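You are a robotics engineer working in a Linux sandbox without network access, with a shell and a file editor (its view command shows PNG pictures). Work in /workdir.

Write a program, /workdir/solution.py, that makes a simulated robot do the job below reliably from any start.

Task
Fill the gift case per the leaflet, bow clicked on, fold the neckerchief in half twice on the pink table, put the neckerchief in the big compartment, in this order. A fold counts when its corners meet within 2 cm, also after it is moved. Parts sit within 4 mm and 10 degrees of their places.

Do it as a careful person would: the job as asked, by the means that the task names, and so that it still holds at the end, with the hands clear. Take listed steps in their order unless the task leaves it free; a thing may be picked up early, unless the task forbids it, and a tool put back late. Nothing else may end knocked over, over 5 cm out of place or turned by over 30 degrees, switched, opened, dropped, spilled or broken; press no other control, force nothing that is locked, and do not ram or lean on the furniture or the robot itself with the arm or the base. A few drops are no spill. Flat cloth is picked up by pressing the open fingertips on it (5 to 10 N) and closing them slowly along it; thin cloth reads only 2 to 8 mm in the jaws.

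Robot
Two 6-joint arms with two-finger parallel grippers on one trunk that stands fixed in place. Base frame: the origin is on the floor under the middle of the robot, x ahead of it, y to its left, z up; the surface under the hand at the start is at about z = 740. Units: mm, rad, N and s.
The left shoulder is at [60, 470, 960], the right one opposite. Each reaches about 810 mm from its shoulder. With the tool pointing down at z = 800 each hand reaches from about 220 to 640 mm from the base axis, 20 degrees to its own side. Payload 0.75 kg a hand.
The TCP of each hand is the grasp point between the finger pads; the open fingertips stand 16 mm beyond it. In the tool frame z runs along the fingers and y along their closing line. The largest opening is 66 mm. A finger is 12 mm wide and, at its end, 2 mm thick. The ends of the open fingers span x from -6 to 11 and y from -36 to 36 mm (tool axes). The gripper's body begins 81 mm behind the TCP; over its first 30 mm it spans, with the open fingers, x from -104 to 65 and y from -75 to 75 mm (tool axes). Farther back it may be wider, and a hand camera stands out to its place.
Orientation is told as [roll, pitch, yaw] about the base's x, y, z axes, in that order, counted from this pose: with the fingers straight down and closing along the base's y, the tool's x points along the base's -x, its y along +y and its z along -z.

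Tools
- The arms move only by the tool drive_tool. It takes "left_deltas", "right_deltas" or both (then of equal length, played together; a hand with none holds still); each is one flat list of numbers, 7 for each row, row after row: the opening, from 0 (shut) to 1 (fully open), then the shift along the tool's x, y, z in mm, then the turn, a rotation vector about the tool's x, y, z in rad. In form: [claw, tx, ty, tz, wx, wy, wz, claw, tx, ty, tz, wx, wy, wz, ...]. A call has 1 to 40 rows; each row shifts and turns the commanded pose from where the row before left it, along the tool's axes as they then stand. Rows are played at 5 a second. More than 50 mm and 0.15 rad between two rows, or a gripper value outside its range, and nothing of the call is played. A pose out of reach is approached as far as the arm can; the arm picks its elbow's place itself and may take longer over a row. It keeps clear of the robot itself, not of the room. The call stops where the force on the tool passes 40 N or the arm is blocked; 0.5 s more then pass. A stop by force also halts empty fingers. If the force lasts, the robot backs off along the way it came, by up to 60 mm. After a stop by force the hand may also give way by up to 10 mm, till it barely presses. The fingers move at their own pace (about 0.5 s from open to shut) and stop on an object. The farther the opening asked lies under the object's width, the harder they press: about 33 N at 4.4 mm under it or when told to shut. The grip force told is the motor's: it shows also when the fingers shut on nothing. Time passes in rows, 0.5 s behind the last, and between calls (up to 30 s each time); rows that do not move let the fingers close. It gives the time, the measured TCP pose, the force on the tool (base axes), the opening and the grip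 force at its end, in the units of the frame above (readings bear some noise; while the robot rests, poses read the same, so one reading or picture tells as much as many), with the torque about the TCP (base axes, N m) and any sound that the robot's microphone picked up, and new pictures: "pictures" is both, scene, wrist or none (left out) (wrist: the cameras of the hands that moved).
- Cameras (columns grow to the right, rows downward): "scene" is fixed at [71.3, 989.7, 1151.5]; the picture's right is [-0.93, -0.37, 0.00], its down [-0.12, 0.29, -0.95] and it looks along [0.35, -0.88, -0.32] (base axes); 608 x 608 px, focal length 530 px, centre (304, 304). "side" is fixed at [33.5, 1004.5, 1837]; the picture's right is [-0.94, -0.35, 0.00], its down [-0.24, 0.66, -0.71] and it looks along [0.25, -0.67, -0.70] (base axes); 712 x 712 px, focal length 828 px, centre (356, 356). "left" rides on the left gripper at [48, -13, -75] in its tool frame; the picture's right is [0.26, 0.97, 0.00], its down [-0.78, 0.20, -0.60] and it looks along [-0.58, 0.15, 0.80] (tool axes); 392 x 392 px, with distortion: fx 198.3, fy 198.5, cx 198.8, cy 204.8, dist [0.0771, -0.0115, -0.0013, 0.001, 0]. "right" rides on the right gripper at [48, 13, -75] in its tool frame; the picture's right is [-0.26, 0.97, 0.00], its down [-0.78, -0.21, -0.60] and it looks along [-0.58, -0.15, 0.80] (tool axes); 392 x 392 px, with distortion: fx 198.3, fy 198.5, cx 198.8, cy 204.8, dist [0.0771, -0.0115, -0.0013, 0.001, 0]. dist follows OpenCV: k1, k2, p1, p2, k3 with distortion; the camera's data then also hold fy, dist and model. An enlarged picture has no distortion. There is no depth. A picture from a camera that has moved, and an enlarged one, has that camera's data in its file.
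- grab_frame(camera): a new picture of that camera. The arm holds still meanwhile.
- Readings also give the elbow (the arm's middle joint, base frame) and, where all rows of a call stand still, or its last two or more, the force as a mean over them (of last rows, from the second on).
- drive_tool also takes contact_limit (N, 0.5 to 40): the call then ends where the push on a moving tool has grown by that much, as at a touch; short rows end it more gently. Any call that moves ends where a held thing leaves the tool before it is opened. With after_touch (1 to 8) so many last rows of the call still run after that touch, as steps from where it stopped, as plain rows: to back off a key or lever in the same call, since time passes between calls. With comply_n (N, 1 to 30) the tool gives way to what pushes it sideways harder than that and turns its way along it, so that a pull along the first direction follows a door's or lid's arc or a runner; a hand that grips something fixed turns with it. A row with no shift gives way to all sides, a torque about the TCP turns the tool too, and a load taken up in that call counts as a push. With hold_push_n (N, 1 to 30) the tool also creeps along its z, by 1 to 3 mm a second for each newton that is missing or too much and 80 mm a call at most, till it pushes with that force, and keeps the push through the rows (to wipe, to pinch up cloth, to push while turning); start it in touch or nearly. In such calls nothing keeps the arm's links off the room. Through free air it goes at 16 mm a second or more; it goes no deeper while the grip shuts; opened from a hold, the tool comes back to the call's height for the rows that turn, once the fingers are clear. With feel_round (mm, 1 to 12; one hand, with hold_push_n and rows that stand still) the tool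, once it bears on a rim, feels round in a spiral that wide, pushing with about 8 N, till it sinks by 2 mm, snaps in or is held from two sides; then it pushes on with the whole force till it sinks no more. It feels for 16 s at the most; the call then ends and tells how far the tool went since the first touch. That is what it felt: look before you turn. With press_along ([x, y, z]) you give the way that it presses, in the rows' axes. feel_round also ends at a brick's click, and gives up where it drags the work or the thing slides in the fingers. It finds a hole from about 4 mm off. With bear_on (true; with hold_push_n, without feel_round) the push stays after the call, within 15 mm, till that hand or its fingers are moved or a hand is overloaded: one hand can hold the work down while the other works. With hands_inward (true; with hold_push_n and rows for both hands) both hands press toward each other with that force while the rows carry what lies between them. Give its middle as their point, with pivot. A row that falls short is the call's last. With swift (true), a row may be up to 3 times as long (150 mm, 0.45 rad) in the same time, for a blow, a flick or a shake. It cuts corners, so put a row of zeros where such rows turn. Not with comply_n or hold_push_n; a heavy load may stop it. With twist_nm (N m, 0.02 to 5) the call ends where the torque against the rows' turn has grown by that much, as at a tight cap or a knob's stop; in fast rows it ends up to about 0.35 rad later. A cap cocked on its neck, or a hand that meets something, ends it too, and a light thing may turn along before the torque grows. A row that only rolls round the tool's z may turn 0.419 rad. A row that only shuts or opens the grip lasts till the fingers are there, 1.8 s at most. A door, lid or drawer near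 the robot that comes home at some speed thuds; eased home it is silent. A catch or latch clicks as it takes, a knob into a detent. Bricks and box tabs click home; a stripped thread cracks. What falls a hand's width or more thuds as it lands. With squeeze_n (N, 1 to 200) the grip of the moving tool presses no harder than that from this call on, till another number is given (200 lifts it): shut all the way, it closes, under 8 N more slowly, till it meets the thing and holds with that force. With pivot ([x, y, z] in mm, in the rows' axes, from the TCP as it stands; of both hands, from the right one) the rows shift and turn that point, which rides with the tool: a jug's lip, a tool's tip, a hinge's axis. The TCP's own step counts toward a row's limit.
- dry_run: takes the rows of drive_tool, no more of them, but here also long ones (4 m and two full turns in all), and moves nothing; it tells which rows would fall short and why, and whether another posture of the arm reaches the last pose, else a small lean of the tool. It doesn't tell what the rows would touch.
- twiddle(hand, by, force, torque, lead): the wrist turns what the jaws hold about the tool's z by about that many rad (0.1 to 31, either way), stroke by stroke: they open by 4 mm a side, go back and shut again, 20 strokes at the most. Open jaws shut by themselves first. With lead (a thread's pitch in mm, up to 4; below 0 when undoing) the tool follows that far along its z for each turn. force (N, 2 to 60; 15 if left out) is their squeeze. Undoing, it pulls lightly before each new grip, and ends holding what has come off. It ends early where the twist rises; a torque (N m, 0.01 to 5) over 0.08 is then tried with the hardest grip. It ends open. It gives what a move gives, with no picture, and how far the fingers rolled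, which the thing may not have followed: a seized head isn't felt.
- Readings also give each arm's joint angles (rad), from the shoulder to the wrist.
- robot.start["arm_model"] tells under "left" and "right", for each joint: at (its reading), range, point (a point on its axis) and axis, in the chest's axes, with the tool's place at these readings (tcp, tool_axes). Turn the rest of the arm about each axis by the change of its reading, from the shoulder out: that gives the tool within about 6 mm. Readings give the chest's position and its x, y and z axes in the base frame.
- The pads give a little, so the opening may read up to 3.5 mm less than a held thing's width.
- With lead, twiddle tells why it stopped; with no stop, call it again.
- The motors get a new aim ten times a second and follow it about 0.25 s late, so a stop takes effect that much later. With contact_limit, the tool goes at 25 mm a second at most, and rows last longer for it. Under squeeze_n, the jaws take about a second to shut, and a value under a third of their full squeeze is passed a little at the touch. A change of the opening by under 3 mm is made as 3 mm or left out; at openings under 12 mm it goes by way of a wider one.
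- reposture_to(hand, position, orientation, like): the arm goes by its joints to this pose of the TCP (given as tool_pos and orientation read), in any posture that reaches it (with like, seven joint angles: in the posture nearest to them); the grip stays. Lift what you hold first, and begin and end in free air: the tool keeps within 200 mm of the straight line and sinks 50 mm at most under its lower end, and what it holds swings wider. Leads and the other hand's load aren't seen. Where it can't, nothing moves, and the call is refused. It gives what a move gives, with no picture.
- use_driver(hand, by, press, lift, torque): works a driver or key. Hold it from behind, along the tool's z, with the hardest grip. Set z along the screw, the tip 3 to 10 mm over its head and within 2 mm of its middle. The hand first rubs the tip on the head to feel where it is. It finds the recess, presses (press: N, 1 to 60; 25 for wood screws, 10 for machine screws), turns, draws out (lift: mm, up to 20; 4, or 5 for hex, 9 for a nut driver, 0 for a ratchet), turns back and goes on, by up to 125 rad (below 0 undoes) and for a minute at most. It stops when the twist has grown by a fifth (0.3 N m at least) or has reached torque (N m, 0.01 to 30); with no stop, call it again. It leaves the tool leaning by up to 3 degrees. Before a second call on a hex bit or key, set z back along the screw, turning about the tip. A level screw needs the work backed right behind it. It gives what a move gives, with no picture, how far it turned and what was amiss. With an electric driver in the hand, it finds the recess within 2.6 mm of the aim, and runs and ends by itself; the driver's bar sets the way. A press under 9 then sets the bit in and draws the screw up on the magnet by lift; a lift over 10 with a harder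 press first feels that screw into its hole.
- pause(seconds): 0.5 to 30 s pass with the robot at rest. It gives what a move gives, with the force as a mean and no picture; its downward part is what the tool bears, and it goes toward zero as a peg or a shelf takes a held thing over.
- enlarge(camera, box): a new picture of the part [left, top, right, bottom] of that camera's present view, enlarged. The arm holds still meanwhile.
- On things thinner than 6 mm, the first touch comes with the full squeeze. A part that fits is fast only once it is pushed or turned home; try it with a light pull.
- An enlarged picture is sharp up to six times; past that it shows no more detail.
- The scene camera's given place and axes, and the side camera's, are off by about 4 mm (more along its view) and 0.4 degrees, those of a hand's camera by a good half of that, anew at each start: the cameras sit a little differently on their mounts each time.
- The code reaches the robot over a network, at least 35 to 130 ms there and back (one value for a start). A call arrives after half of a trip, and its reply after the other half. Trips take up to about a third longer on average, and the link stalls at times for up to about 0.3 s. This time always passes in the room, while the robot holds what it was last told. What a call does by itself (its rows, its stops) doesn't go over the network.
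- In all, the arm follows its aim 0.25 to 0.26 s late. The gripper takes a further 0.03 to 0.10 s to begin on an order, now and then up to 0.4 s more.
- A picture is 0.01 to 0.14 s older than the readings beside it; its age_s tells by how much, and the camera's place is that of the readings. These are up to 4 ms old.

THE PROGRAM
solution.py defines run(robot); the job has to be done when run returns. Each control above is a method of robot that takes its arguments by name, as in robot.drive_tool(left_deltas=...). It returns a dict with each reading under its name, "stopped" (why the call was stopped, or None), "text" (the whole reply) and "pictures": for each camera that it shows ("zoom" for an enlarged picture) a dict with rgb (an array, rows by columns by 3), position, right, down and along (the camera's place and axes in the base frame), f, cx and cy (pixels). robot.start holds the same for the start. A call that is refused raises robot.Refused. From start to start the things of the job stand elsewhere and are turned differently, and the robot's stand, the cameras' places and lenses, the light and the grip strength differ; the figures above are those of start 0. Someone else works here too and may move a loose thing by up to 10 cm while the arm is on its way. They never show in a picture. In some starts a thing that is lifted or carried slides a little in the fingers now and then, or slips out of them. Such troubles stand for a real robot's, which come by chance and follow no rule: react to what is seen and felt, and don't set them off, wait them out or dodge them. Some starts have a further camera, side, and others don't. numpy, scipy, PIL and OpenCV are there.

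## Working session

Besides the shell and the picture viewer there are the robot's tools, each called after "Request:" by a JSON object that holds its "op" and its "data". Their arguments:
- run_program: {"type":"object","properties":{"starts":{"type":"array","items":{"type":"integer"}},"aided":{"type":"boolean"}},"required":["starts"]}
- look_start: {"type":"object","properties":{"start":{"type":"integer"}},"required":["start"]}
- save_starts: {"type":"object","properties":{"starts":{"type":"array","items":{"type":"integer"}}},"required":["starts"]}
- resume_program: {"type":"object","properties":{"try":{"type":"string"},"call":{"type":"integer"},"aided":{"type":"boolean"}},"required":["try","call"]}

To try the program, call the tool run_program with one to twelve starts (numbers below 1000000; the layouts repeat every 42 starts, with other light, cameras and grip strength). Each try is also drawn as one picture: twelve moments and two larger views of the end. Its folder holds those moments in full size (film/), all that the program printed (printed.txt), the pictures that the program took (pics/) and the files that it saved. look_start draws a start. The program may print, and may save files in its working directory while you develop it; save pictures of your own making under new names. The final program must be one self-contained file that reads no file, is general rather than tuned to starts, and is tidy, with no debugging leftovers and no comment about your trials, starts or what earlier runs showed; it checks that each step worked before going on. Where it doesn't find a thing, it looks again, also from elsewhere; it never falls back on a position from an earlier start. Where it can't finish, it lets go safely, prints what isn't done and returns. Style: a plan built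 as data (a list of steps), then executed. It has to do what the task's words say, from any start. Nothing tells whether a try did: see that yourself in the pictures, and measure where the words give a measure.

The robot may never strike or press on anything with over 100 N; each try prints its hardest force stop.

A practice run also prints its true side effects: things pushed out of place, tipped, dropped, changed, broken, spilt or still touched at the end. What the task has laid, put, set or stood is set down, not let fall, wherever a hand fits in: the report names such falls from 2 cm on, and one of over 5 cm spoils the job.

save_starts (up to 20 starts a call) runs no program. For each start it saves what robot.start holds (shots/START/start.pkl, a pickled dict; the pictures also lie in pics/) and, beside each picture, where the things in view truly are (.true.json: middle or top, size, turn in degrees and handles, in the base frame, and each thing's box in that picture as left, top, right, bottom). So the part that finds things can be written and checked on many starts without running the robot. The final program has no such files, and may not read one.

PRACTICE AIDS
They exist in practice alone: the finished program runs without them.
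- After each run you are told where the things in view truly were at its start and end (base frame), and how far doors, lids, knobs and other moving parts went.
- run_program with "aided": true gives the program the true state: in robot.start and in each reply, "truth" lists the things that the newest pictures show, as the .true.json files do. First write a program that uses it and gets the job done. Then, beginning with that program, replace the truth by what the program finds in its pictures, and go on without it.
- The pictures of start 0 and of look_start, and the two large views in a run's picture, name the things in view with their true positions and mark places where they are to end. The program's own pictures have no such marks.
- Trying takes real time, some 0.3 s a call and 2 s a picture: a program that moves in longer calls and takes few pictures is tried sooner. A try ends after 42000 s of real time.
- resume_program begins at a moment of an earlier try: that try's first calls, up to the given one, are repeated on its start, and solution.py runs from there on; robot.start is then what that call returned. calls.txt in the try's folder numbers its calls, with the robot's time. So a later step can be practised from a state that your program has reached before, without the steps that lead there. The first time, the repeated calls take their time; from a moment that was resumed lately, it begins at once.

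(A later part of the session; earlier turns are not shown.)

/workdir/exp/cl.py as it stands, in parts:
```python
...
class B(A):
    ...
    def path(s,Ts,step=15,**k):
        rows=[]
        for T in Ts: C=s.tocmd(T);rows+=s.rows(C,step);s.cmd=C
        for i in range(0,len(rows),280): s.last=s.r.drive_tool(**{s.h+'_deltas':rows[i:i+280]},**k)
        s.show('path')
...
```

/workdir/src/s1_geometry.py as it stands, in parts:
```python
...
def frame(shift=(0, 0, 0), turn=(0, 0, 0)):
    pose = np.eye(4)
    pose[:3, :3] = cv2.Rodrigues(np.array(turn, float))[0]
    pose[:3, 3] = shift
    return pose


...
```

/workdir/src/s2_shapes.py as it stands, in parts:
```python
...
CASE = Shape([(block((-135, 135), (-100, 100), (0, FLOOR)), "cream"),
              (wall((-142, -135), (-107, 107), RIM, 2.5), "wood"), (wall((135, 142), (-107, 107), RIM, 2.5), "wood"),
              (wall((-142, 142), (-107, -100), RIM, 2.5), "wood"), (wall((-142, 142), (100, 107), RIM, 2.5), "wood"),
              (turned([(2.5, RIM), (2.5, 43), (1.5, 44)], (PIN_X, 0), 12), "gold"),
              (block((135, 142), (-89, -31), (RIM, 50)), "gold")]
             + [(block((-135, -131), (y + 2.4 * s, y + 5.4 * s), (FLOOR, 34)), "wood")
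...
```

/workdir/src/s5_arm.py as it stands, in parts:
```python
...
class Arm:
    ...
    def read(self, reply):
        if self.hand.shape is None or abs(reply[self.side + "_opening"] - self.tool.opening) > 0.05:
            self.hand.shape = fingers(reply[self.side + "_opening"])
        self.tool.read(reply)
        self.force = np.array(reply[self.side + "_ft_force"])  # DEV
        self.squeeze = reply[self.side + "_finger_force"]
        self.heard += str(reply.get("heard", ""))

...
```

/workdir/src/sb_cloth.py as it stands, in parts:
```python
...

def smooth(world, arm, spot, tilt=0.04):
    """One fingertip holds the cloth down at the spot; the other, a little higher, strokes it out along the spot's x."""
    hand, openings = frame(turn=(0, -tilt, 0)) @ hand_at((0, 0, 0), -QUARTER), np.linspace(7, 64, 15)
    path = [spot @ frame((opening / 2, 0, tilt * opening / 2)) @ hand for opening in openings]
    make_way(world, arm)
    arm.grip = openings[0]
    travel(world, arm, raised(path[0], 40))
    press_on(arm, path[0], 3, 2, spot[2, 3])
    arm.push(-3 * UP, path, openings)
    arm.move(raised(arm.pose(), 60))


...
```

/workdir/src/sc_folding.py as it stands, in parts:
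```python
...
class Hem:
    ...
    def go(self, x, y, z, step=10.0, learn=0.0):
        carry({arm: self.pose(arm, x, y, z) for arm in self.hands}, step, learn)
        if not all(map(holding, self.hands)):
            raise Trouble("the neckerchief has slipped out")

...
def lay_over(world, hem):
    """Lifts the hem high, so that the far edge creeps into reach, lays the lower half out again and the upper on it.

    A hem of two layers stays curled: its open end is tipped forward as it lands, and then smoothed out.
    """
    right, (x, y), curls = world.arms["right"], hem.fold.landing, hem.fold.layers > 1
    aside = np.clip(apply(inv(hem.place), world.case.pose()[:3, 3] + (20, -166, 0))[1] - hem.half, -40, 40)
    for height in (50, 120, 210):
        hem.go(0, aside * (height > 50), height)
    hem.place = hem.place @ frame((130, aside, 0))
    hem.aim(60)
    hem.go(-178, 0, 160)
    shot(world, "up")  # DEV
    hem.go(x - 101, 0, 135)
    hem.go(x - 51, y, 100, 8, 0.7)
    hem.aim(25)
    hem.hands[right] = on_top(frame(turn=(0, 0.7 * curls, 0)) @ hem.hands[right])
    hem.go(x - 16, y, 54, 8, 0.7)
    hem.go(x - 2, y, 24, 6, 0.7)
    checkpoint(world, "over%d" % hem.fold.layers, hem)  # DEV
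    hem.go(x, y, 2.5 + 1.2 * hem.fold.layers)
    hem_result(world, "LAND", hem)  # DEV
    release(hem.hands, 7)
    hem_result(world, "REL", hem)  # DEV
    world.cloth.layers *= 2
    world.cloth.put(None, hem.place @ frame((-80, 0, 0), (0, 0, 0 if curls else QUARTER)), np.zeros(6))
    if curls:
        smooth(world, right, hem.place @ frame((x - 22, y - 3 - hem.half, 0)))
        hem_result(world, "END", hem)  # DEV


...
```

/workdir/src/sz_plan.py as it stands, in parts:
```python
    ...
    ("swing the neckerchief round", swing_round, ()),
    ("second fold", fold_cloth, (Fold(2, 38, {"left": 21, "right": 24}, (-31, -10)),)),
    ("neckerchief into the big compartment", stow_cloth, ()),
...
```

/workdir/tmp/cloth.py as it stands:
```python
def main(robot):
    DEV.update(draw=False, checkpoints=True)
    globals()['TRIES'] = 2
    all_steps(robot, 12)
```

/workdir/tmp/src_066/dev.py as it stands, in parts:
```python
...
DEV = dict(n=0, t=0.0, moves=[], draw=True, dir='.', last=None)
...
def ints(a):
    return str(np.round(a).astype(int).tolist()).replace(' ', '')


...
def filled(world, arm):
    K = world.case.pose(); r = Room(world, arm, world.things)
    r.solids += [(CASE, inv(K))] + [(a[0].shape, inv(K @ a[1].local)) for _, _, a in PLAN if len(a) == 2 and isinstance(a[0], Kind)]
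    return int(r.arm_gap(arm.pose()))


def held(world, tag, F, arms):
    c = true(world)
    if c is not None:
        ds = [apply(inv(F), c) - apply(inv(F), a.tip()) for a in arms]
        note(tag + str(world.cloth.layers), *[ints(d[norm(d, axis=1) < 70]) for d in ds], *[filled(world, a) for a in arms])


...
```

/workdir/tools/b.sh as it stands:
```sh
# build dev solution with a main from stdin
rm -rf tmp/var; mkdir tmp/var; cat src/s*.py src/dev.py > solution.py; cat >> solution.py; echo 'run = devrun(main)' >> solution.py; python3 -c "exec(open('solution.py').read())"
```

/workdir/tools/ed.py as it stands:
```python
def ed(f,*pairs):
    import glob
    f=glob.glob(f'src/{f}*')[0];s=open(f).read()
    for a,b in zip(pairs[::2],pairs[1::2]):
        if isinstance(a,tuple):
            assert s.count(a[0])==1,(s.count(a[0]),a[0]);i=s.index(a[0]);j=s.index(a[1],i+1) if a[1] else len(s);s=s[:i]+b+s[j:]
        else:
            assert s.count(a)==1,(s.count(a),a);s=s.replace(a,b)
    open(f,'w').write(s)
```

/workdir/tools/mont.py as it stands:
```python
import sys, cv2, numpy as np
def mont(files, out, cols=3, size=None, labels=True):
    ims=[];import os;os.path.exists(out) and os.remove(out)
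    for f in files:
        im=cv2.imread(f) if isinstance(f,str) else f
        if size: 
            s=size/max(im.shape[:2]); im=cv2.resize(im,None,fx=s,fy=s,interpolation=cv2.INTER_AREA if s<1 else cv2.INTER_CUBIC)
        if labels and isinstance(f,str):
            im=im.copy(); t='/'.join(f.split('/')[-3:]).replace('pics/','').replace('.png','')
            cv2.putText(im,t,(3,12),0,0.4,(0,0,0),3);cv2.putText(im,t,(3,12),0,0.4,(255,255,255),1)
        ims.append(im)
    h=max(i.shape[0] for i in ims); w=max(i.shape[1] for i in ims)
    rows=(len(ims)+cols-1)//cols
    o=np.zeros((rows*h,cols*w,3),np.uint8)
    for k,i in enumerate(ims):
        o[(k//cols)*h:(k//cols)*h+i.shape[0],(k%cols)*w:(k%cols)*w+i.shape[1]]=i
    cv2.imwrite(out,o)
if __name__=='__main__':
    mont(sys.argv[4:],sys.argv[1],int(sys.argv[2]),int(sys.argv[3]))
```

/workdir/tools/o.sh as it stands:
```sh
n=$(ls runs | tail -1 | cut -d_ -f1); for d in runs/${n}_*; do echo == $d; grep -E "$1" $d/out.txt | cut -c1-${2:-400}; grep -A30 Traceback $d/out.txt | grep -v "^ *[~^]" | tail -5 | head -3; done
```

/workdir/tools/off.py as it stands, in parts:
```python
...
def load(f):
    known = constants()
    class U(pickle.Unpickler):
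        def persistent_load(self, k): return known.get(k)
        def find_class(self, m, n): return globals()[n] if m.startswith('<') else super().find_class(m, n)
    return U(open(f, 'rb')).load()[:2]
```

```bash
cd /workdir && cat > tmp/e.py <<'EOF'
exec(open('tools/ed.py').read())
ed('sb', "def smooth(world, arm, spot, tilt=0.04):", "def smooth(world, arm, spot, tilt=0.012):")
ed('sc', "hem.place @ frame((x - 22, y - 3 - hem.half, 0))", "hem.place @ frame((x - 23, y - hem.half, 0))")
ed('sz', "(-31, -10)", "(-30, -11)")
EOF
python3 tmp/e.py; sed -i 's/DEV.update(draw=False, checkpoints=True)/DEV.update(draw=False, checkpoints=True, shots=False)/' tmp/cloth.py; cat tmp/cloth.py | sh tools/b.sh
```

```text
(no output)
```

Request:
{"op": "run_program", "data": {"starts": [3,7,11,15,16,19], "aided": true}}

```text
start 3: the program ran to its end; ended at 496 s after 252 calls; force stops 0; side effects: none; picture: runs/080_start3/film.png
truly, at the start (base frame, mm): long divider middle [468.0, 384.0, 759.0], turned -105.0 degrees; short divider middle [285.0, 333.0, 765.0], turned -90.0 degrees; short divider middle [285.0, 297.0, 765.0], turned -90.0 degrees; short divider middle [285.0, 261.0, 765.0], turned -90.0 degrees; greeting card middle [285.0, 369.0, 767.0], turned 0.0 degrees; soap box middle [658.0, 245.0, 779.0], turned 167.0 degrees; rose water bottle middle [659.0, 353.0, 785.0], turned -116.0 degrees; amber oil bottle middle [554.0, 239.0, 785.0], turned -101.0 degrees; incense box middle [275.0, 497.0, 779.0], turned 113.0 degrees; red bow middle [359.0, 325.0, 752.0], turned -66.0 degrees; neckerchief middle [482.0, -276.0, 740.0], its own corners [[321.0, -97.0, 740.0], [303.0, -437.0, 740.0], [643.0, -455.0, 740.0], [661.0,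 -115.0, 740.0]], 100% lying open; pink table top [580.0, -70.0, 740.0], turned -90.0 degrees; big compartment top [447.0, 45.0, 746.0], turned -90.0 degrees; gift case middle [415.0, 45.0, 765.0], turned -90.0 degrees
truly, at the end (base frame, mm): long divider middle [468.0, 384.0, 759.0], turned -105.0 degrees; short divider middle [285.0, 333.0, 765.0], turned -90.0 degrees; short divider middle [285.0, 297.0, 765.0], turned -90.0 degrees; short divider middle [285.0, 261.0, 765.0], turned -90.0 degrees; greeting card middle [285.0, 369.0, 767.0], turned 0.0 degrees; soap box middle [658.0, 245.0, 779.0], turned 167.0 degrees; rose water bottle middle [659.0, 353.0, 785.0], turned -116.0 degrees; amber oil bottle middle [554.0, 239.0, 785.0], turned -101.0 degrees; incense box middle [275.0, 497.0, 779.0], turned 113.0 degrees; red bow middle [359.0, 325.0, 752.0], turned -66.0 degrees; neckerchief middle [417.0, 60.0, 749.0], its own corners [[357.0, -17.0, 747.0], [360.0, -10.0, 759.0], [355.0, -8.0, 752.0], [365.0, -19.0, 746.0]], 20% lying open; pink table top [580.0, -70.0, 740.0], turned -90.0 degrees; big compartment top [428.0, 64.0, 746.0], turned -90.0 degrees; gift case middle [396.0, 64.0, 765.0], turned -90.0 degrees

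start 7: the program ran to its end; ended at 491 s after 264 calls; force stops 0; side effects: none; picture: runs/080_start7/film.png
truly, at the start (base frame, mm): long divider middle [415.0, 202.0, 765.0], turned 0.0 degrees; short divider middle [285.0, 333.0, 765.0], turned -90.0 degrees; short divider middle [285.0, 297.0, 765.0], turned -90.0 degrees; short divider middle [285.0, 261.0, 765.0], turned -90.0 degrees; greeting card middle [285.0, 369.0, 767.0], turned 0.0 degrees; soap box middle [471.0, 279.0, 779.0], turned 174.0 degrees; rose water bottle middle [379.0, 380.0, 785.0], turned -135.0 degrees; amber oil bottle middle [669.0, 220.0, 785.0], turned -114.0 degrees; incense box middle [470.0, 474.0, 779.0], turned -65.0 degrees; red bow middle [510.0, 358.0, 752.0], turned -21.0 degrees; neckerchief middle [431.0, -298.0, 740.0], its own corners [[276.0, -114.0, 740.0], [247.0, -453.0, 740.0], [586.0, -482.0, 740.0], [615.0, -143.0, 740.0]], 100% lying open; pink table top [580.0, -70.0, 740.0], turned -90.0 degrees; big compartment top [447.0, 45.0, 746.0], turned -90.0 degrees; gift case middle [415.0, 45.0, 765.0], turned -90.0 degrees
truly, at the end (base frame, mm): long divider middle [415.0, 202.0, 765.0], turned 0.0 degrees; short divider middle [285.0, 333.0, 765.0], turned -90.0 degrees; short divider middle [285.0, 297.0, 765.0], turned -90.0 degrees; short divider middle [285.0, 261.0, 765.0], turned -90.0 degrees; greeting card middle [285.0, 369.0, 767.0], turned 0.0 degrees; soap box middle [471.0, 279.0, 779.0], turned 174.0 degrees; rose water bottle middle [379.0, 380.0, 785.0], turned -135.0 degrees; amber oil bottle middle [669.0, 220.0, 785.0], turned -114.0 degrees; incense box middle [470.0, 474.0, 779.0], turned -65.0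 degrees; red bow middle [510.0, 358.0, 752.0], turned -21.0 degrees; neckerchief middle [406.0, 55.0, 749.0], its own corners [[347.0, -16.0, 747.0], [349.0, -15.0, 754.0], [342.0, -10.0, 749.0], [349.0, -18.0, 746.0]], 21% lying open; pink table top [580.0, -70.0, 740.0], turned -90.0 degrees; big compartment top [427.0, 65.0, 746.0], turned -90.0 degrees; gift case middle [396.0, 65.0, 765.0], turned -90.0 degrees

start 11: the program ran to its end; ended at 453 s after 258 calls; force stops 0; side effects: none; picture: runs/080_start11/film.png
truly, at the start (base frame, mm): long divider middle [415.0, 202.0, 765.0], turned 0.0 degrees; short divider middle [285.0, 333.0, 765.0], turned -90.0 degrees; short divider middle [285.0, 297.0, 765.0], turned -90.0 degrees; short divider middle [285.0, 261.0, 765.0], turned -90.0 degrees; greeting card middle [285.0, 369.0, 767.0], turned 0.0 degrees; soap box middle [551.0, 257.0, 779.0], turned 176.0 degrees; rose water bottle middle [300.0, 423.0, 785.0], turned -16.0 degrees; amber oil bottle middle [443.0, 290.0, 785.0], turned -166.0 degrees; incense box middle [514.0, 453.0, 779.0], turned 153.0 degrees; red bow middle [519.0, 362.0, 752.0], turned -11.0 degrees; neckerchief middle [414.0, -343.0, 740.0], its own corners [[303.0, -130.0, 740.0], [201.0, -454.0, 740.0], [525.0, -556.0, 740.0], [627.0, -232.0, 740.0]], 100% lying open; pink table top [580.0, -70.0, 740.0], turned -90.0 degrees; big compartment top [447.0, 45.0, 746.0], turned -90.0 degrees; gift case middle [415.0, 45.0, 765.0], turned -90.0 degrees; gift case leaflet middle [750.0, 93.0, 873.0], turned -73.0 degrees
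truly, at the end (base frame, mm): long divider middle [415.0, 202.0, 765.0], turned 0.0 degrees; short divider middle [285.0, 333.0, 765.0], turned -90.0 degrees; short divider middle [285.0, 297.0, 765.0], turned -90.0 degrees; short divider middle [285.0, 261.0, 765.0], turned -90.0 degrees; greeting card middle [285.0, 369.0, 767.0], turned 0.0 degrees; soap box middle [551.0, 257.0, 779.0], turned 176.0 degrees; rose water bottle middle [300.0, 423.0, 785.0], turned -16.0 degrees; amber oil bottle middle [443.0, 290.0, 785.0], turned -166.0 degrees; incense box middle [514.0, 453.0, 779.0], turned 153.0 degrees; red bow middle [519.0, 362.0, 752.0], turned -11.0 degrees; neckerchief middle [424.0, 69.0, 750.0], its own corners [[359.0, 10.0, 746.0], [356.0, 14.0, 748.0], [368.0, 25.0, 751.0], [374.0, 7.0, 746.0]], 20% lying open; pink table top [580.0, -70.0, 740.0], turned -90.0 degrees; big compartment top [426.0, 66.0, 746.0], turned -90.0 degrees; gift case middle [395.0, 66.0, 765.0], turned -90.0 degrees; gift case leaflet middle [750.0, 93.0, 873.0], turned -73.0 degrees

start 15: the program ran to its end; ended at 435 s after 224 calls; force stops 0; side effects: none; picture: runs/080_start15/film.png
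truly, at the start (base frame, mm): long divider middle [415.0, 202.0, 765.0], turned 0.0 degrees; short divider middle [285.0, 333.0, 765.0], turned -90.0 degrees; short divider middle [285.0, 297.0, 765.0], turned -90.0 degrees; short divider middle [285.0, 261.0, 765.0], turned -90.0 degrees; greeting card middle [285.0, 369.0, 767.0], turned 0.0 degrees; soap box middle [363.0, 285.0, 779.0], turned -167.0 degrees; rose water bottle middle [553.0, 192.0, 785.0], turned -76.0 degrees; amber oil bottle middle [384.0, 429.0, 785.0], turned -11.0 degrees; incense box middle [482.0, 398.0, 779.0], turned 25.0 degrees; red bow middle [695.0, 371.0, 752.0], turned -23.0 degrees; neckerchief middle [421.0, -315.0, 740.0], its own corners [[247.0, -149.0, 740.0], [255.0, -489.0, 740.0], [595.0, -481.0, 740.0], [587.0, -141.0, 740.0]], 100% lying open; pink table top [580.0, -70.0, 740.0], turned -90.0 degrees; big compartment top [447.0, 45.0, 746.0], turned -90.0 degrees; gift case middle [415.0, 45.0, 765.0], turned -90.0 degrees
truly, at the end (base frame, mm): long divider middle [415.0, 202.0, 765.0], turned 0.0 degrees; short divider middle [285.0, 333.0, 765.0], turned -90.0 degrees; short divider middle [285.0, 297.0, 765.0], turned -90.0 degrees; short divider middle [285.0, 261.0, 765.0], turned -90.0 degrees; greeting card middle [285.0, 369.0, 767.0], turned 0.0 degrees; soap box middle [363.0, 285.0, 779.0], turned -167.0 degrees; rose water bottle middle [553.0, 192.0, 785.0], turned -76.0 degrees; amber oil bottle middle [384.0, 429.0, 785.0], turned -11.0 degrees; incense box middle [482.0, 398.0, 779.0], turned 25.0 degrees; red bow middle [695.0, 371.0, 752.0], turned -23.0 degrees; neckerchief middle [419.0, 64.0, 749.0], its own corners [[361.0, -3.0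, 746.0], [357.0, -13.0, 755.0], [355.0, -8.0, 750.0], [371.0, -9.0, 746.0]], 20% lying open; pink table top [580.0, -70.0, 740.0], turned -90.0 degrees; big compartment top [427.0, 65.0, 746.0], turned -90.0 degrees; gift case middle [396.0, 65.0, 765.0], turned -90.0 degrees

start 16: the program ran to its end; ended at 419 s after 230 calls; force stops 0; side effects: none; picture: runs/080_start16/film.png
truly, at the start (base frame, mm): long divider middle [415.0, 202.0, 765.0], turned 0.0 degrees; short divider middle [285.0, 333.0, 765.0], turned -90.0 degrees; short divider middle [285.0, 297.0, 765.0], turned -90.0 degrees; short divider middle [285.0, 261.0, 765.0], turned -90.0 degrees; greeting card middle [285.0, 369.0, 767.0], turned 0.0 degrees; soap box middle [508.0, 410.0, 779.0], turned 126.0 degrees; rose water bottle middle [402.0, 344.0, 785.0], turned 85.0 degrees; amber oil bottle middle [355.0, 276.0, 785.0], turned -100.0 degrees; incense box middle [328.0, 470.0, 779.0], turned -150.0 degrees; red bow middle [488.0, 261.0, 752.0], turned -70.0 degrees; neckerchief middle [410.0, -336.0, 740.0], its own corners [[236.0, -170.0, 740.0], [244.0, -510.0, 740.0], [584.0, -502.0, 740.0], [576.0, -162.0, 740.0]], 100% lying open; pink table top [580.0, -70.0, 740.0], turned -90.0 degrees; big compartment top [447.0, 45.0, 746.0], turned -90.0 degrees; gift case middle [415.0, 45.0, 765.0], turned -90.0 degrees
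truly, at the end (base frame, mm): long divider middle [415.0, 202.0, 765.0], turned 0.0 degrees; short divider middle [285.0, 333.0, 765.0], turned -90.0 degrees; short divider middle [285.0, 297.0, 765.0], turned -90.0 degrees; short divider middle [285.0, 261.0, 765.0], turned -90.0 degrees; greeting card middle [285.0, 369.0, 767.0], turned 0.0 degrees; soap box middle [508.0, 410.0, 779.0], turned 126.0 degrees; rose water bottle middle [402.0, 344.0, 785.0], turned 85.0 degrees; amber oil bottle middle [355.0, 276.0, 785.0], turned -100.0 degrees; incense box middle [328.0, 470.0, 779.0], turned -150.0 degrees; red bow middle [488.0, 261.0, 752.0], turned -70.0 degrees; neckerchief middle [417.0, 74.0, 750.0], its own corners [[349.0, 4.0, 747.0], [349.0, 14.0, 747.0], [427.0, 112.0, 749.0], [345.0, 7.0, 746.0]], 20% lying open; pink table top [580.0, -70.0, 740.0], turned -90.0 degrees; big compartment top [427.0, 66.0, 746.0], turned -90.0 degrees; gift case middle [396.0, 66.0, 765.0], turned -90.0 degrees; gift case leaflet middle [771.0, 96.0, 873.0], turned -100.0 degrees

start 19: the program ran to its end; ended at 394 s after 217 calls; force stops 0; side effects: none; picture: runs/080_start19/film.png
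truly, at the start (base frame, mm): long divider middle [701.0, 384.0, 759.0], turned -32.0 degrees; short divider middle [285.0, 333.0, 765.0], turned -90.0 degrees; short divider middle [285.0, 297.0, 765.0], turned -90.0 degrees; short divider middle [285.0, 261.0, 765.0], turned -90.0 degrees; greeting card middle [285.0, 369.0, 767.0], turned 0.0 degrees; soap box middle [492.0, 258.0, 779.0], turned 45.0 degrees; rose water bottle middle [439.0, 463.0, 785.0], turned -157.0 degrees; amber oil bottle middle [607.0, 260.0, 785.0], turned -116.0 degrees; incense box middle [372.0, 492.0, 779.0], turned -172.0 degrees; red bow middle [512.0, 401.0, 752.0], turned -109.0 degrees; neckerchief middle [397.0, -314.0, 740.0], its own corners [[220.0, -152.0, 740.0], [235.0, -491.0, 740.0], [574.0, -476.0, 740.0], [559.0, -137.0, 740.0]], 100% lying open; pink table top [580.0, -70.0, 740.0], turned -90.0 degrees; big compartment top [447.0, 45.0, 746.0], turned -90.0 degrees; gift case middle [415.0, 45.0, 765.0], turned -90.0 degrees
truly, at the end (base frame, mm): long divider middle [701.0, 384.0, 759.0], turned -32.0 degrees; short divider middle [285.0, 333.0, 765.0], turned -90.0 degrees; short divider middle [285.0, 297.0, 765.0], turned -90.0 degrees; short divider middle [285.0, 261.0, 765.0], turned -90.0 degrees; greeting card middle [285.0, 369.0, 767.0], turned 0.0 degrees; soap box middle [492.0, 258.0, 779.0], turned 45.0 degrees; rose water bottle middle [439.0, 463.0, 785.0], turned -157.0 degrees; amber oil bottle middle [607.0, 260.0, 785.0], turned -116.0 degrees; incense box middle [372.0, 492.0, 779.0], turned -172.0 degrees; red bow middle [512.0, 401.0, 752.0], turned -109.0 degrees; neckerchief middle [414.0, 65.0, 750.0], its own corners [[347.0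, 4.0, 746.0], [346.0, 4.0, 749.0], [341.0, 13.0, 748.0], [343.0, 7.0, 746.0]], 20% lying open; pink table top [580.0, -70.0, 740.0], turned -90.0 degrees; big compartment top [428.0, 64.0, 746.0], turned -90.0 degrees; gift case middle [396.0, 64.0, 765.0], turned -90.0 degrees
```

```bash
cd /workdir && sh tools/o.sh '(REL|END|CASE|SLID)[124] gap|TROUBLE|STOP|HELD' 110
```

```text
== runs/080_start11
128 HELD1 [[-2,-12,7]] [[-1,10,6]] 30 24
142 HELD1 [[-2,12,6]] 24
168 REL1 gap 14 xy 14 [[10,-10,0],[11,5,0]] [-2,-4] 17 0.46
306 HELD2 [[-16,-12,-2],[-10,-13,-8]] [] 18 16
334 REL2 gap 33 xy 19 [[-3,-12,0],[-14,-12,27],[-13,-5,20]] [-1,6] 29 0.24
353 END4 gap 21 xy 21 [[-3,-13,0],[-9,-19,3],[-8,-9,4]] [-6,8] 17 0.24
358 TROUBLE the neckerchief does not lie folded in half
438 INCASE4 gap 20 xy 19 [[-3,-15,0],[-7,-18,2],[-18,-6,5]] [60,-49] 34 0.20
== runs/080_start15
133 HELD1 [[-2,-12,7]] [[-3,13,7]] 30 24
166 REL1 gap 17 xy 9 [[-1,-9,14],[2,7,7]] [-2,-7] 14 0.48
263 HELD2 [[-9,-20,7],[-2,-21,4]] [] 19 21
291 REL2 gap 20 xy 20 [[-9,-9,2],[-6,-13,10],[-14,-14,2]] [-5,6] 18 0.23
313 END4 gap 21 xy 21 [[-10,-9,2],[-8,-11,9],[-15,-15,1]] [-8,6] 18 0.23
420 INCASE4 gap 17 xy 16 [[-6,-10,0],[4,-14,9],[-1,-16,4]] [75,-52] 33 0.20
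== runs/080_start16
132 HELD1 [[-1,-11,7]] [[-1,10,6]] 30 19
158 REL1 gap 13 xy 11 [[5,-10,7],[-1,2,7]] [0,-3] 16 0.50
254 HELD2 [[-7,-14,0],[-11,-21,0]] [] 24 22
282 REL2 gap 157 xy 157 [[2,3,3],[-12,7,12],[-130,87,14]] [-6,-6] 35 0.23
302 END4 gap 157 xy 157 [[2,3,1],[-4,5,3],[-130,87,14]] [-8,-2] 35 0.24
404 INCASE4 gap 133 xy 133 [[3,4,1],[-7,4,1],[-105,82,3]] [61,-78] 35 0.20
== runs/080_start19
127 HELD1 [[-1,-12,8]] [[-1,15,6]] 30 21
153 REL1 gap 11 xy 8 [[-7,-1,1],[2,8,7]] [1,-7] 7 0.48
251 HELD2 [[-9,-15,3],[-1,-20,2]] [] 17 16
278 REL2 gap 23 xy 22 [[1,6,0],[-9,2,7],[-18,-5,5]] [-2,-2] 23 0.22
299 END4 gap 21 xy 21 [[1,6,0],[-3,1,3],[-17,-5,1]] [-5,0] 23 0.22
379 INCASE4 gap 11 xy 11 [[3,4,0],[3,3,3],[-6,-2,2]] [59,-80] 32 0.20
== runs/080_start3
138 HELD1 [[-1,-8,8]] [[-1,18,0]] 30 17
171 REL1 gap 12 xy 9 [[1,-4,4],[3,9,8]] [-1,-5] 12 0.48
272 HELD2 [[-7,-18,0],[-2,-19,4]] [] 27 17
302 REL2 gap 24 xy 19 [[-2,-4,4],[-19,-3,14],[-13,-7,6]] [-5,1] 25 0.23
324 END4 gap 16 xy 14 [[-3,-6,2],[-8,-2,13],[-12,-6,2]] [-9,4] 25 0.23
481 INCASE4 gap 17 xy 15 [[-2,-8,1],[-9,-5,13],[-11,-10,6]] [84,-59] 26 0.20
== runs/080_start7
153 HELD1 [[-2,-12,7]] [[-1,12,1]] 30 17
180 REL1 gap 9 xy 8 [[0,-6,7],[6,6,5]] [-1,-5] 11 0.51
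277 HELD2 [[-3,-13,-1],[-3,-21,0]] [] 25 16
306 REL2 gap 23 xy 19 [[-4,-1,7],[-19,2,13],[-18,-4,8]] [-1,-1] 22 0.23
326 END4 gap 14 xy 14 [[-3,-3,0],[-3,4,10],[-13,-4,5]] [-8,1] 23 0.24
475 INCASE4 gap 11 xy 11 [[-2,-2,1],[-3,0,8],[-8,-7,3]] [86,-74] 27 0.21
```

```bash
cd /workdir && awk '$1>200 && $1<310' runs/080_start16/out.txt | grep -vE "settle|candidate" | cut -c1-130; python3 - <<'EOF'
import re
L=[l for l in open('/workdir/runs/080_start16/calls.txt')]
print(L[140:143])
EOF
ls runs/080_start16/s*.jpg | tr '\n' ' '
```

```text
204 OUTLINE [ 441.6 -285.8] 5.84 [335.  161.4] [352.1 166.8]
204 STAGE [-35.  -68.6] -6.77
215 touch right [-0.2  0.8  1.4] [-2.5 -2.7 -0.4] [2.1 1.2 9.4]
227 OUTLINE [ 466.5 -191.2] 13.82 [335.6 162. ] [352.4 167. ]
227 STAGE [-2.8 -4.1] 1.21
230 CORNER right [[4,-2,7],[1,-2,0]]
237 CORNER left []
243 touch right [-0.1  0.2 -0.1] [-6.8  3.6 -1.2] [ 2.7  2.2 15.5]
249 touch left [ 0.4 -1.8  0.5] [ -8.8 -14.2 -11.8] [ 1.  -2.5 14.7]
254 TEST ['r', 'l'] [1.8, 1.8]
254 HELD2 [[-7,-14,0],[-11,-21,0]] [] 24 22
261 SEEN left []
261 SEEN right [[-11,-3,7],[-11,-5,0]]
269 SEEN left []
269 SEEN right [[-6,-2,7],[-7,-5,0]]
274 CHECKPOINT over2 161
275 LAND2 gap 157 xy 156 [[2,2,3],[-24,5,16],[-129,87,15]] [-6,-6] 36 0.23
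282 REL2 gap 157 xy 157 [[2,3,3],[-12,7,12],[-130,87,14]] [-6,-6] 35 0.23
296 touch right [ 0.3 -0.9  1.7] [ 1.6  1.4 -0.8] [-2.9 -2.7  9.2]
302 END4 gap 157 xy 157 [[2,3,1],[-4,5,3],[-130,87,14]] [-8,-2] 35 0.24
['141 247.7 s drive_tool\n', '142 249.3 s drive_tool\n', '143 252.9 s drive_tool\n']
runs/080_start16/s01.jpg runs/080_start16/s02.jpg runs/080_start16/s03.jpg runs/080_start16/s04.jpg runs/080_start16/s05.jpg runs/080_start16/s06.jpg runs/080_start16/s07.jpg runs/080_start16/s08.jpg runs/080_start16/s09.jpg runs/080_start16/s10.jpg runs/080_start16/s11.jpg runs/080_start16/s12.jpg runs/080_start16/s13.jpg runs/080_start16/s14.jpg runs/080_start16/s15.jpg runs/080_start16/s16.jpg runs/080_start16/s17.jpg runs/080_start16/s18.jpg runs/080_start16/s19.jpg runs/080_start16/s20.jpg 
```

```bash
cd /workdir && cat > tmp/t.py <<'EOF'
import pickle,glob,sys,re,os
out=[]
for d in sys.argv[1:]:
    L=pickle.load(open(f'runs/{d}/log.pkl','rb'))
    t=float(re.findall(r'(\d+) HELD2',open(f'runs/{d}/out.txt').read())[-1])
    i0=next(i for i,(n,k,r) in enumerate(L) if r.get('time_s',0)>=t-0.6)
    print(d,[(r.get('right_opening')) for n,k,r in L[i0-2:i0+16] if n=='drive_tool'])
    P=sorted(glob.glob(f'runs/{d}/pics/*.png')); P=[p for p in P if not os.path.basename(p).startswith('000')]
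    idx=[i for i,(n,k,r) in enumerate(L) if n in('grab_frame','enlarge')]
    sel=[(i,p) for i,p in zip(idx,P) if i>=i0]
    out+=[p for i,p in sel if 'right' in p][:2]
os.system('python3 tools/mont.py tmp/m.png 4 392 '+' '.join(out))
EOF
python3 tmp/t.py 080_start16 069_start2 080_start19 080_start11
```

```text
080_start16 [37.4, 1.8, 1.8, 1.8, 1.8, 1.8, 1.8, 1.8, 1.8]
069_start2 [27.0, 1.8, 1.8, 1.8, 1.8, 1.8, 1.8, 1.8, 1.8]
080_start19 [37.6, 1.9, 1.9, 1.9, 1.9, 1.9, 1.9, 1.9, 1.9]
080_start11 [38.1, 1.8, 1.8, 1.8, 1.8, 1.8, 1.8, 1.8, 1.8]
```

View /workdir/tmp/m.png

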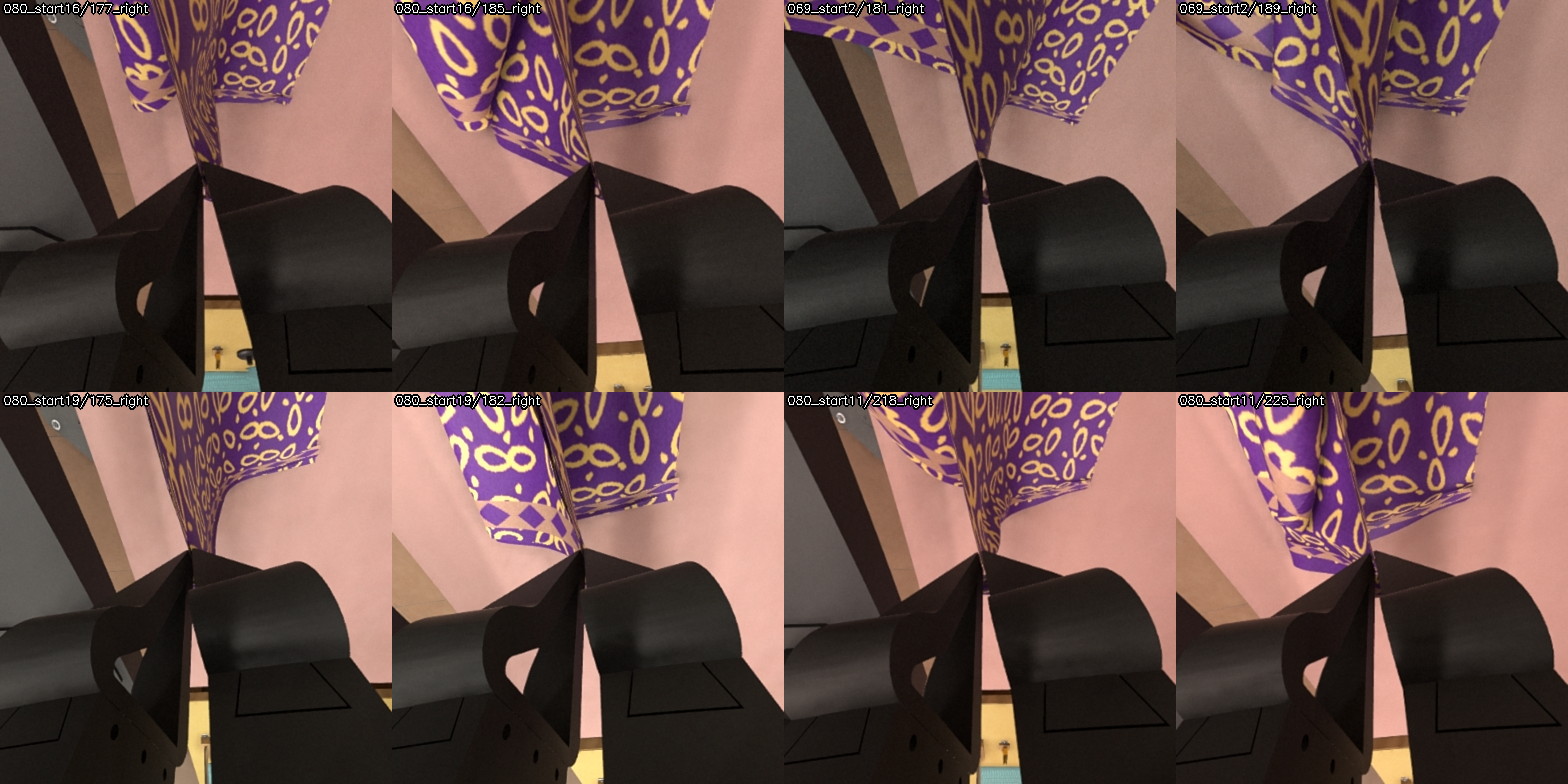

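```bash
cd /workdir && python3 - <<'EOF'
import re,glob,json,numpy as np
np.set_printoptions(precision=1,suppress=True)
A=[];B=[];H=[]
for d in sorted(glob.glob('runs/0[678]*')):
    if int(d[5:8])<66 or int(d[5:8])==78: continue
    t=open(d+'/out.txt').read()
    m=re.findall(r'REL1 gap \d+ xy \d+ (\S+) (\S+)',t); n=re.findall(r'REL2 gap \d+ xy \d+ (\S+) (\S+)',t)
    if m: A.append(np.r_[np.ravel(json.loads(m[0][0])),json.loads(m[0][1])])
    if m and n: B.append(np.r_[A[-1][:3],json.loads(n[0][0])[0]])
A=np.array(A);B=np.array(B)
print(len(A),'REL1 mean',A.mean(0),'sd',A.std(0)); print('c0 at REL2 median',np.median(B[:,3:],0),B[:,3:].std(0)); print(B.astype(int).tolist())
EOF
```

```text
27 REL1 mean [-0.9 -4.4  6.5  1.4  6.4  5.2  0.7 -5.4] sd [4.8 3.9 4.5 4.8 2.  3.1 3.9 1.6]
c0 at REL2 median [0. 1. 3.] [6.5 5.6 3.5]
[[-3, -13, 7, -6, -2, 1], [-3, -3, 8, 0, 1, 3], [1, -4, 7, -1, -2, 5], [4, -8, 12, -4, -5, 2], [0, -5, 8, 1, 0, 4], [-6, -5, 6, 0, 8, 5], [2, 6, 9, 9, 0, 6], [0, 4, 0, 8, 1, 1], [3, -3, 3, 27, 8, 1], [-3, -3, 7, 3, 3, 3], [-8, -2, 3, 0, 0, 1], [4, -4, 0, -2, -5, 0], [-5, -1, 7, 1, 7, 6], [10, -6, 6, -4, -11, 0], [-6, -3, 1, 0, 5, 1], [-8, -5, 13, 1, 8, 11], [-3, -4, 1, -2, 5, 1], [0, -7, 16, 1, 5, 7], [0, -7, 14, -1, 1, 14], [10, -10, 0, -3, -12, 0], [-1, -9, 14, -9, -9, 2], [5, -10, 7, 2, 3, 3], [-7, -1, 1, 1, 6, 0], [1, -4, 4, -2, -4, 4], [0, -6, 7, -4, -1, 7]]
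```

```bash
cd /workdir && cat > tmp/e.py <<'EOF'
exec(open('tools/ed.py').read())
ed('sb', "tilt=0.012):", "tilt=0.018):")
ed('sz', "(-30, -11)", "(-23, -8)")
ed('dev', "*[ints(d[norm(d, axis=1) < 70]) for d in ds], *[filled(world, a) for a in arms])", "*[ints(d[norm(d, axis=1) < 70]) for d in ds])")
ed('sc', """        hem.go(0, aside * (height > 50), height)
""", """        hem.go(0, aside * (height > 50), height)
        held(world, "AT%d_" % height, hem.place, [right])  # DEV
""")
EOF
python3 tmp/e.py; cat tmp/cloth.py | sh tools/b.sh; cat > tools/g.sh <<'EOF'
n=$(ls runs | tail -1 | cut -d_ -f1); for d in runs/${n}_*; do echo "== ${d#runs/}"; grep -E "(REL|END|CASE|SLID)[124] gap|TROUBLE|STOP|FAILED${1:+|$1}" $d/out.txt | cut -d' ' -f2- | sed -E 's/ gap//; s/ xy [0-9]+//; s/\],\[/ /g; s/[][]+/ /g' | tr -s ' ' | cut -c1-90; grep -A30 Traceback $d/out.txt | grep -v "^ *[~^]" | tail -5 | head -3; done
EOF
```

```text
(no output)
```

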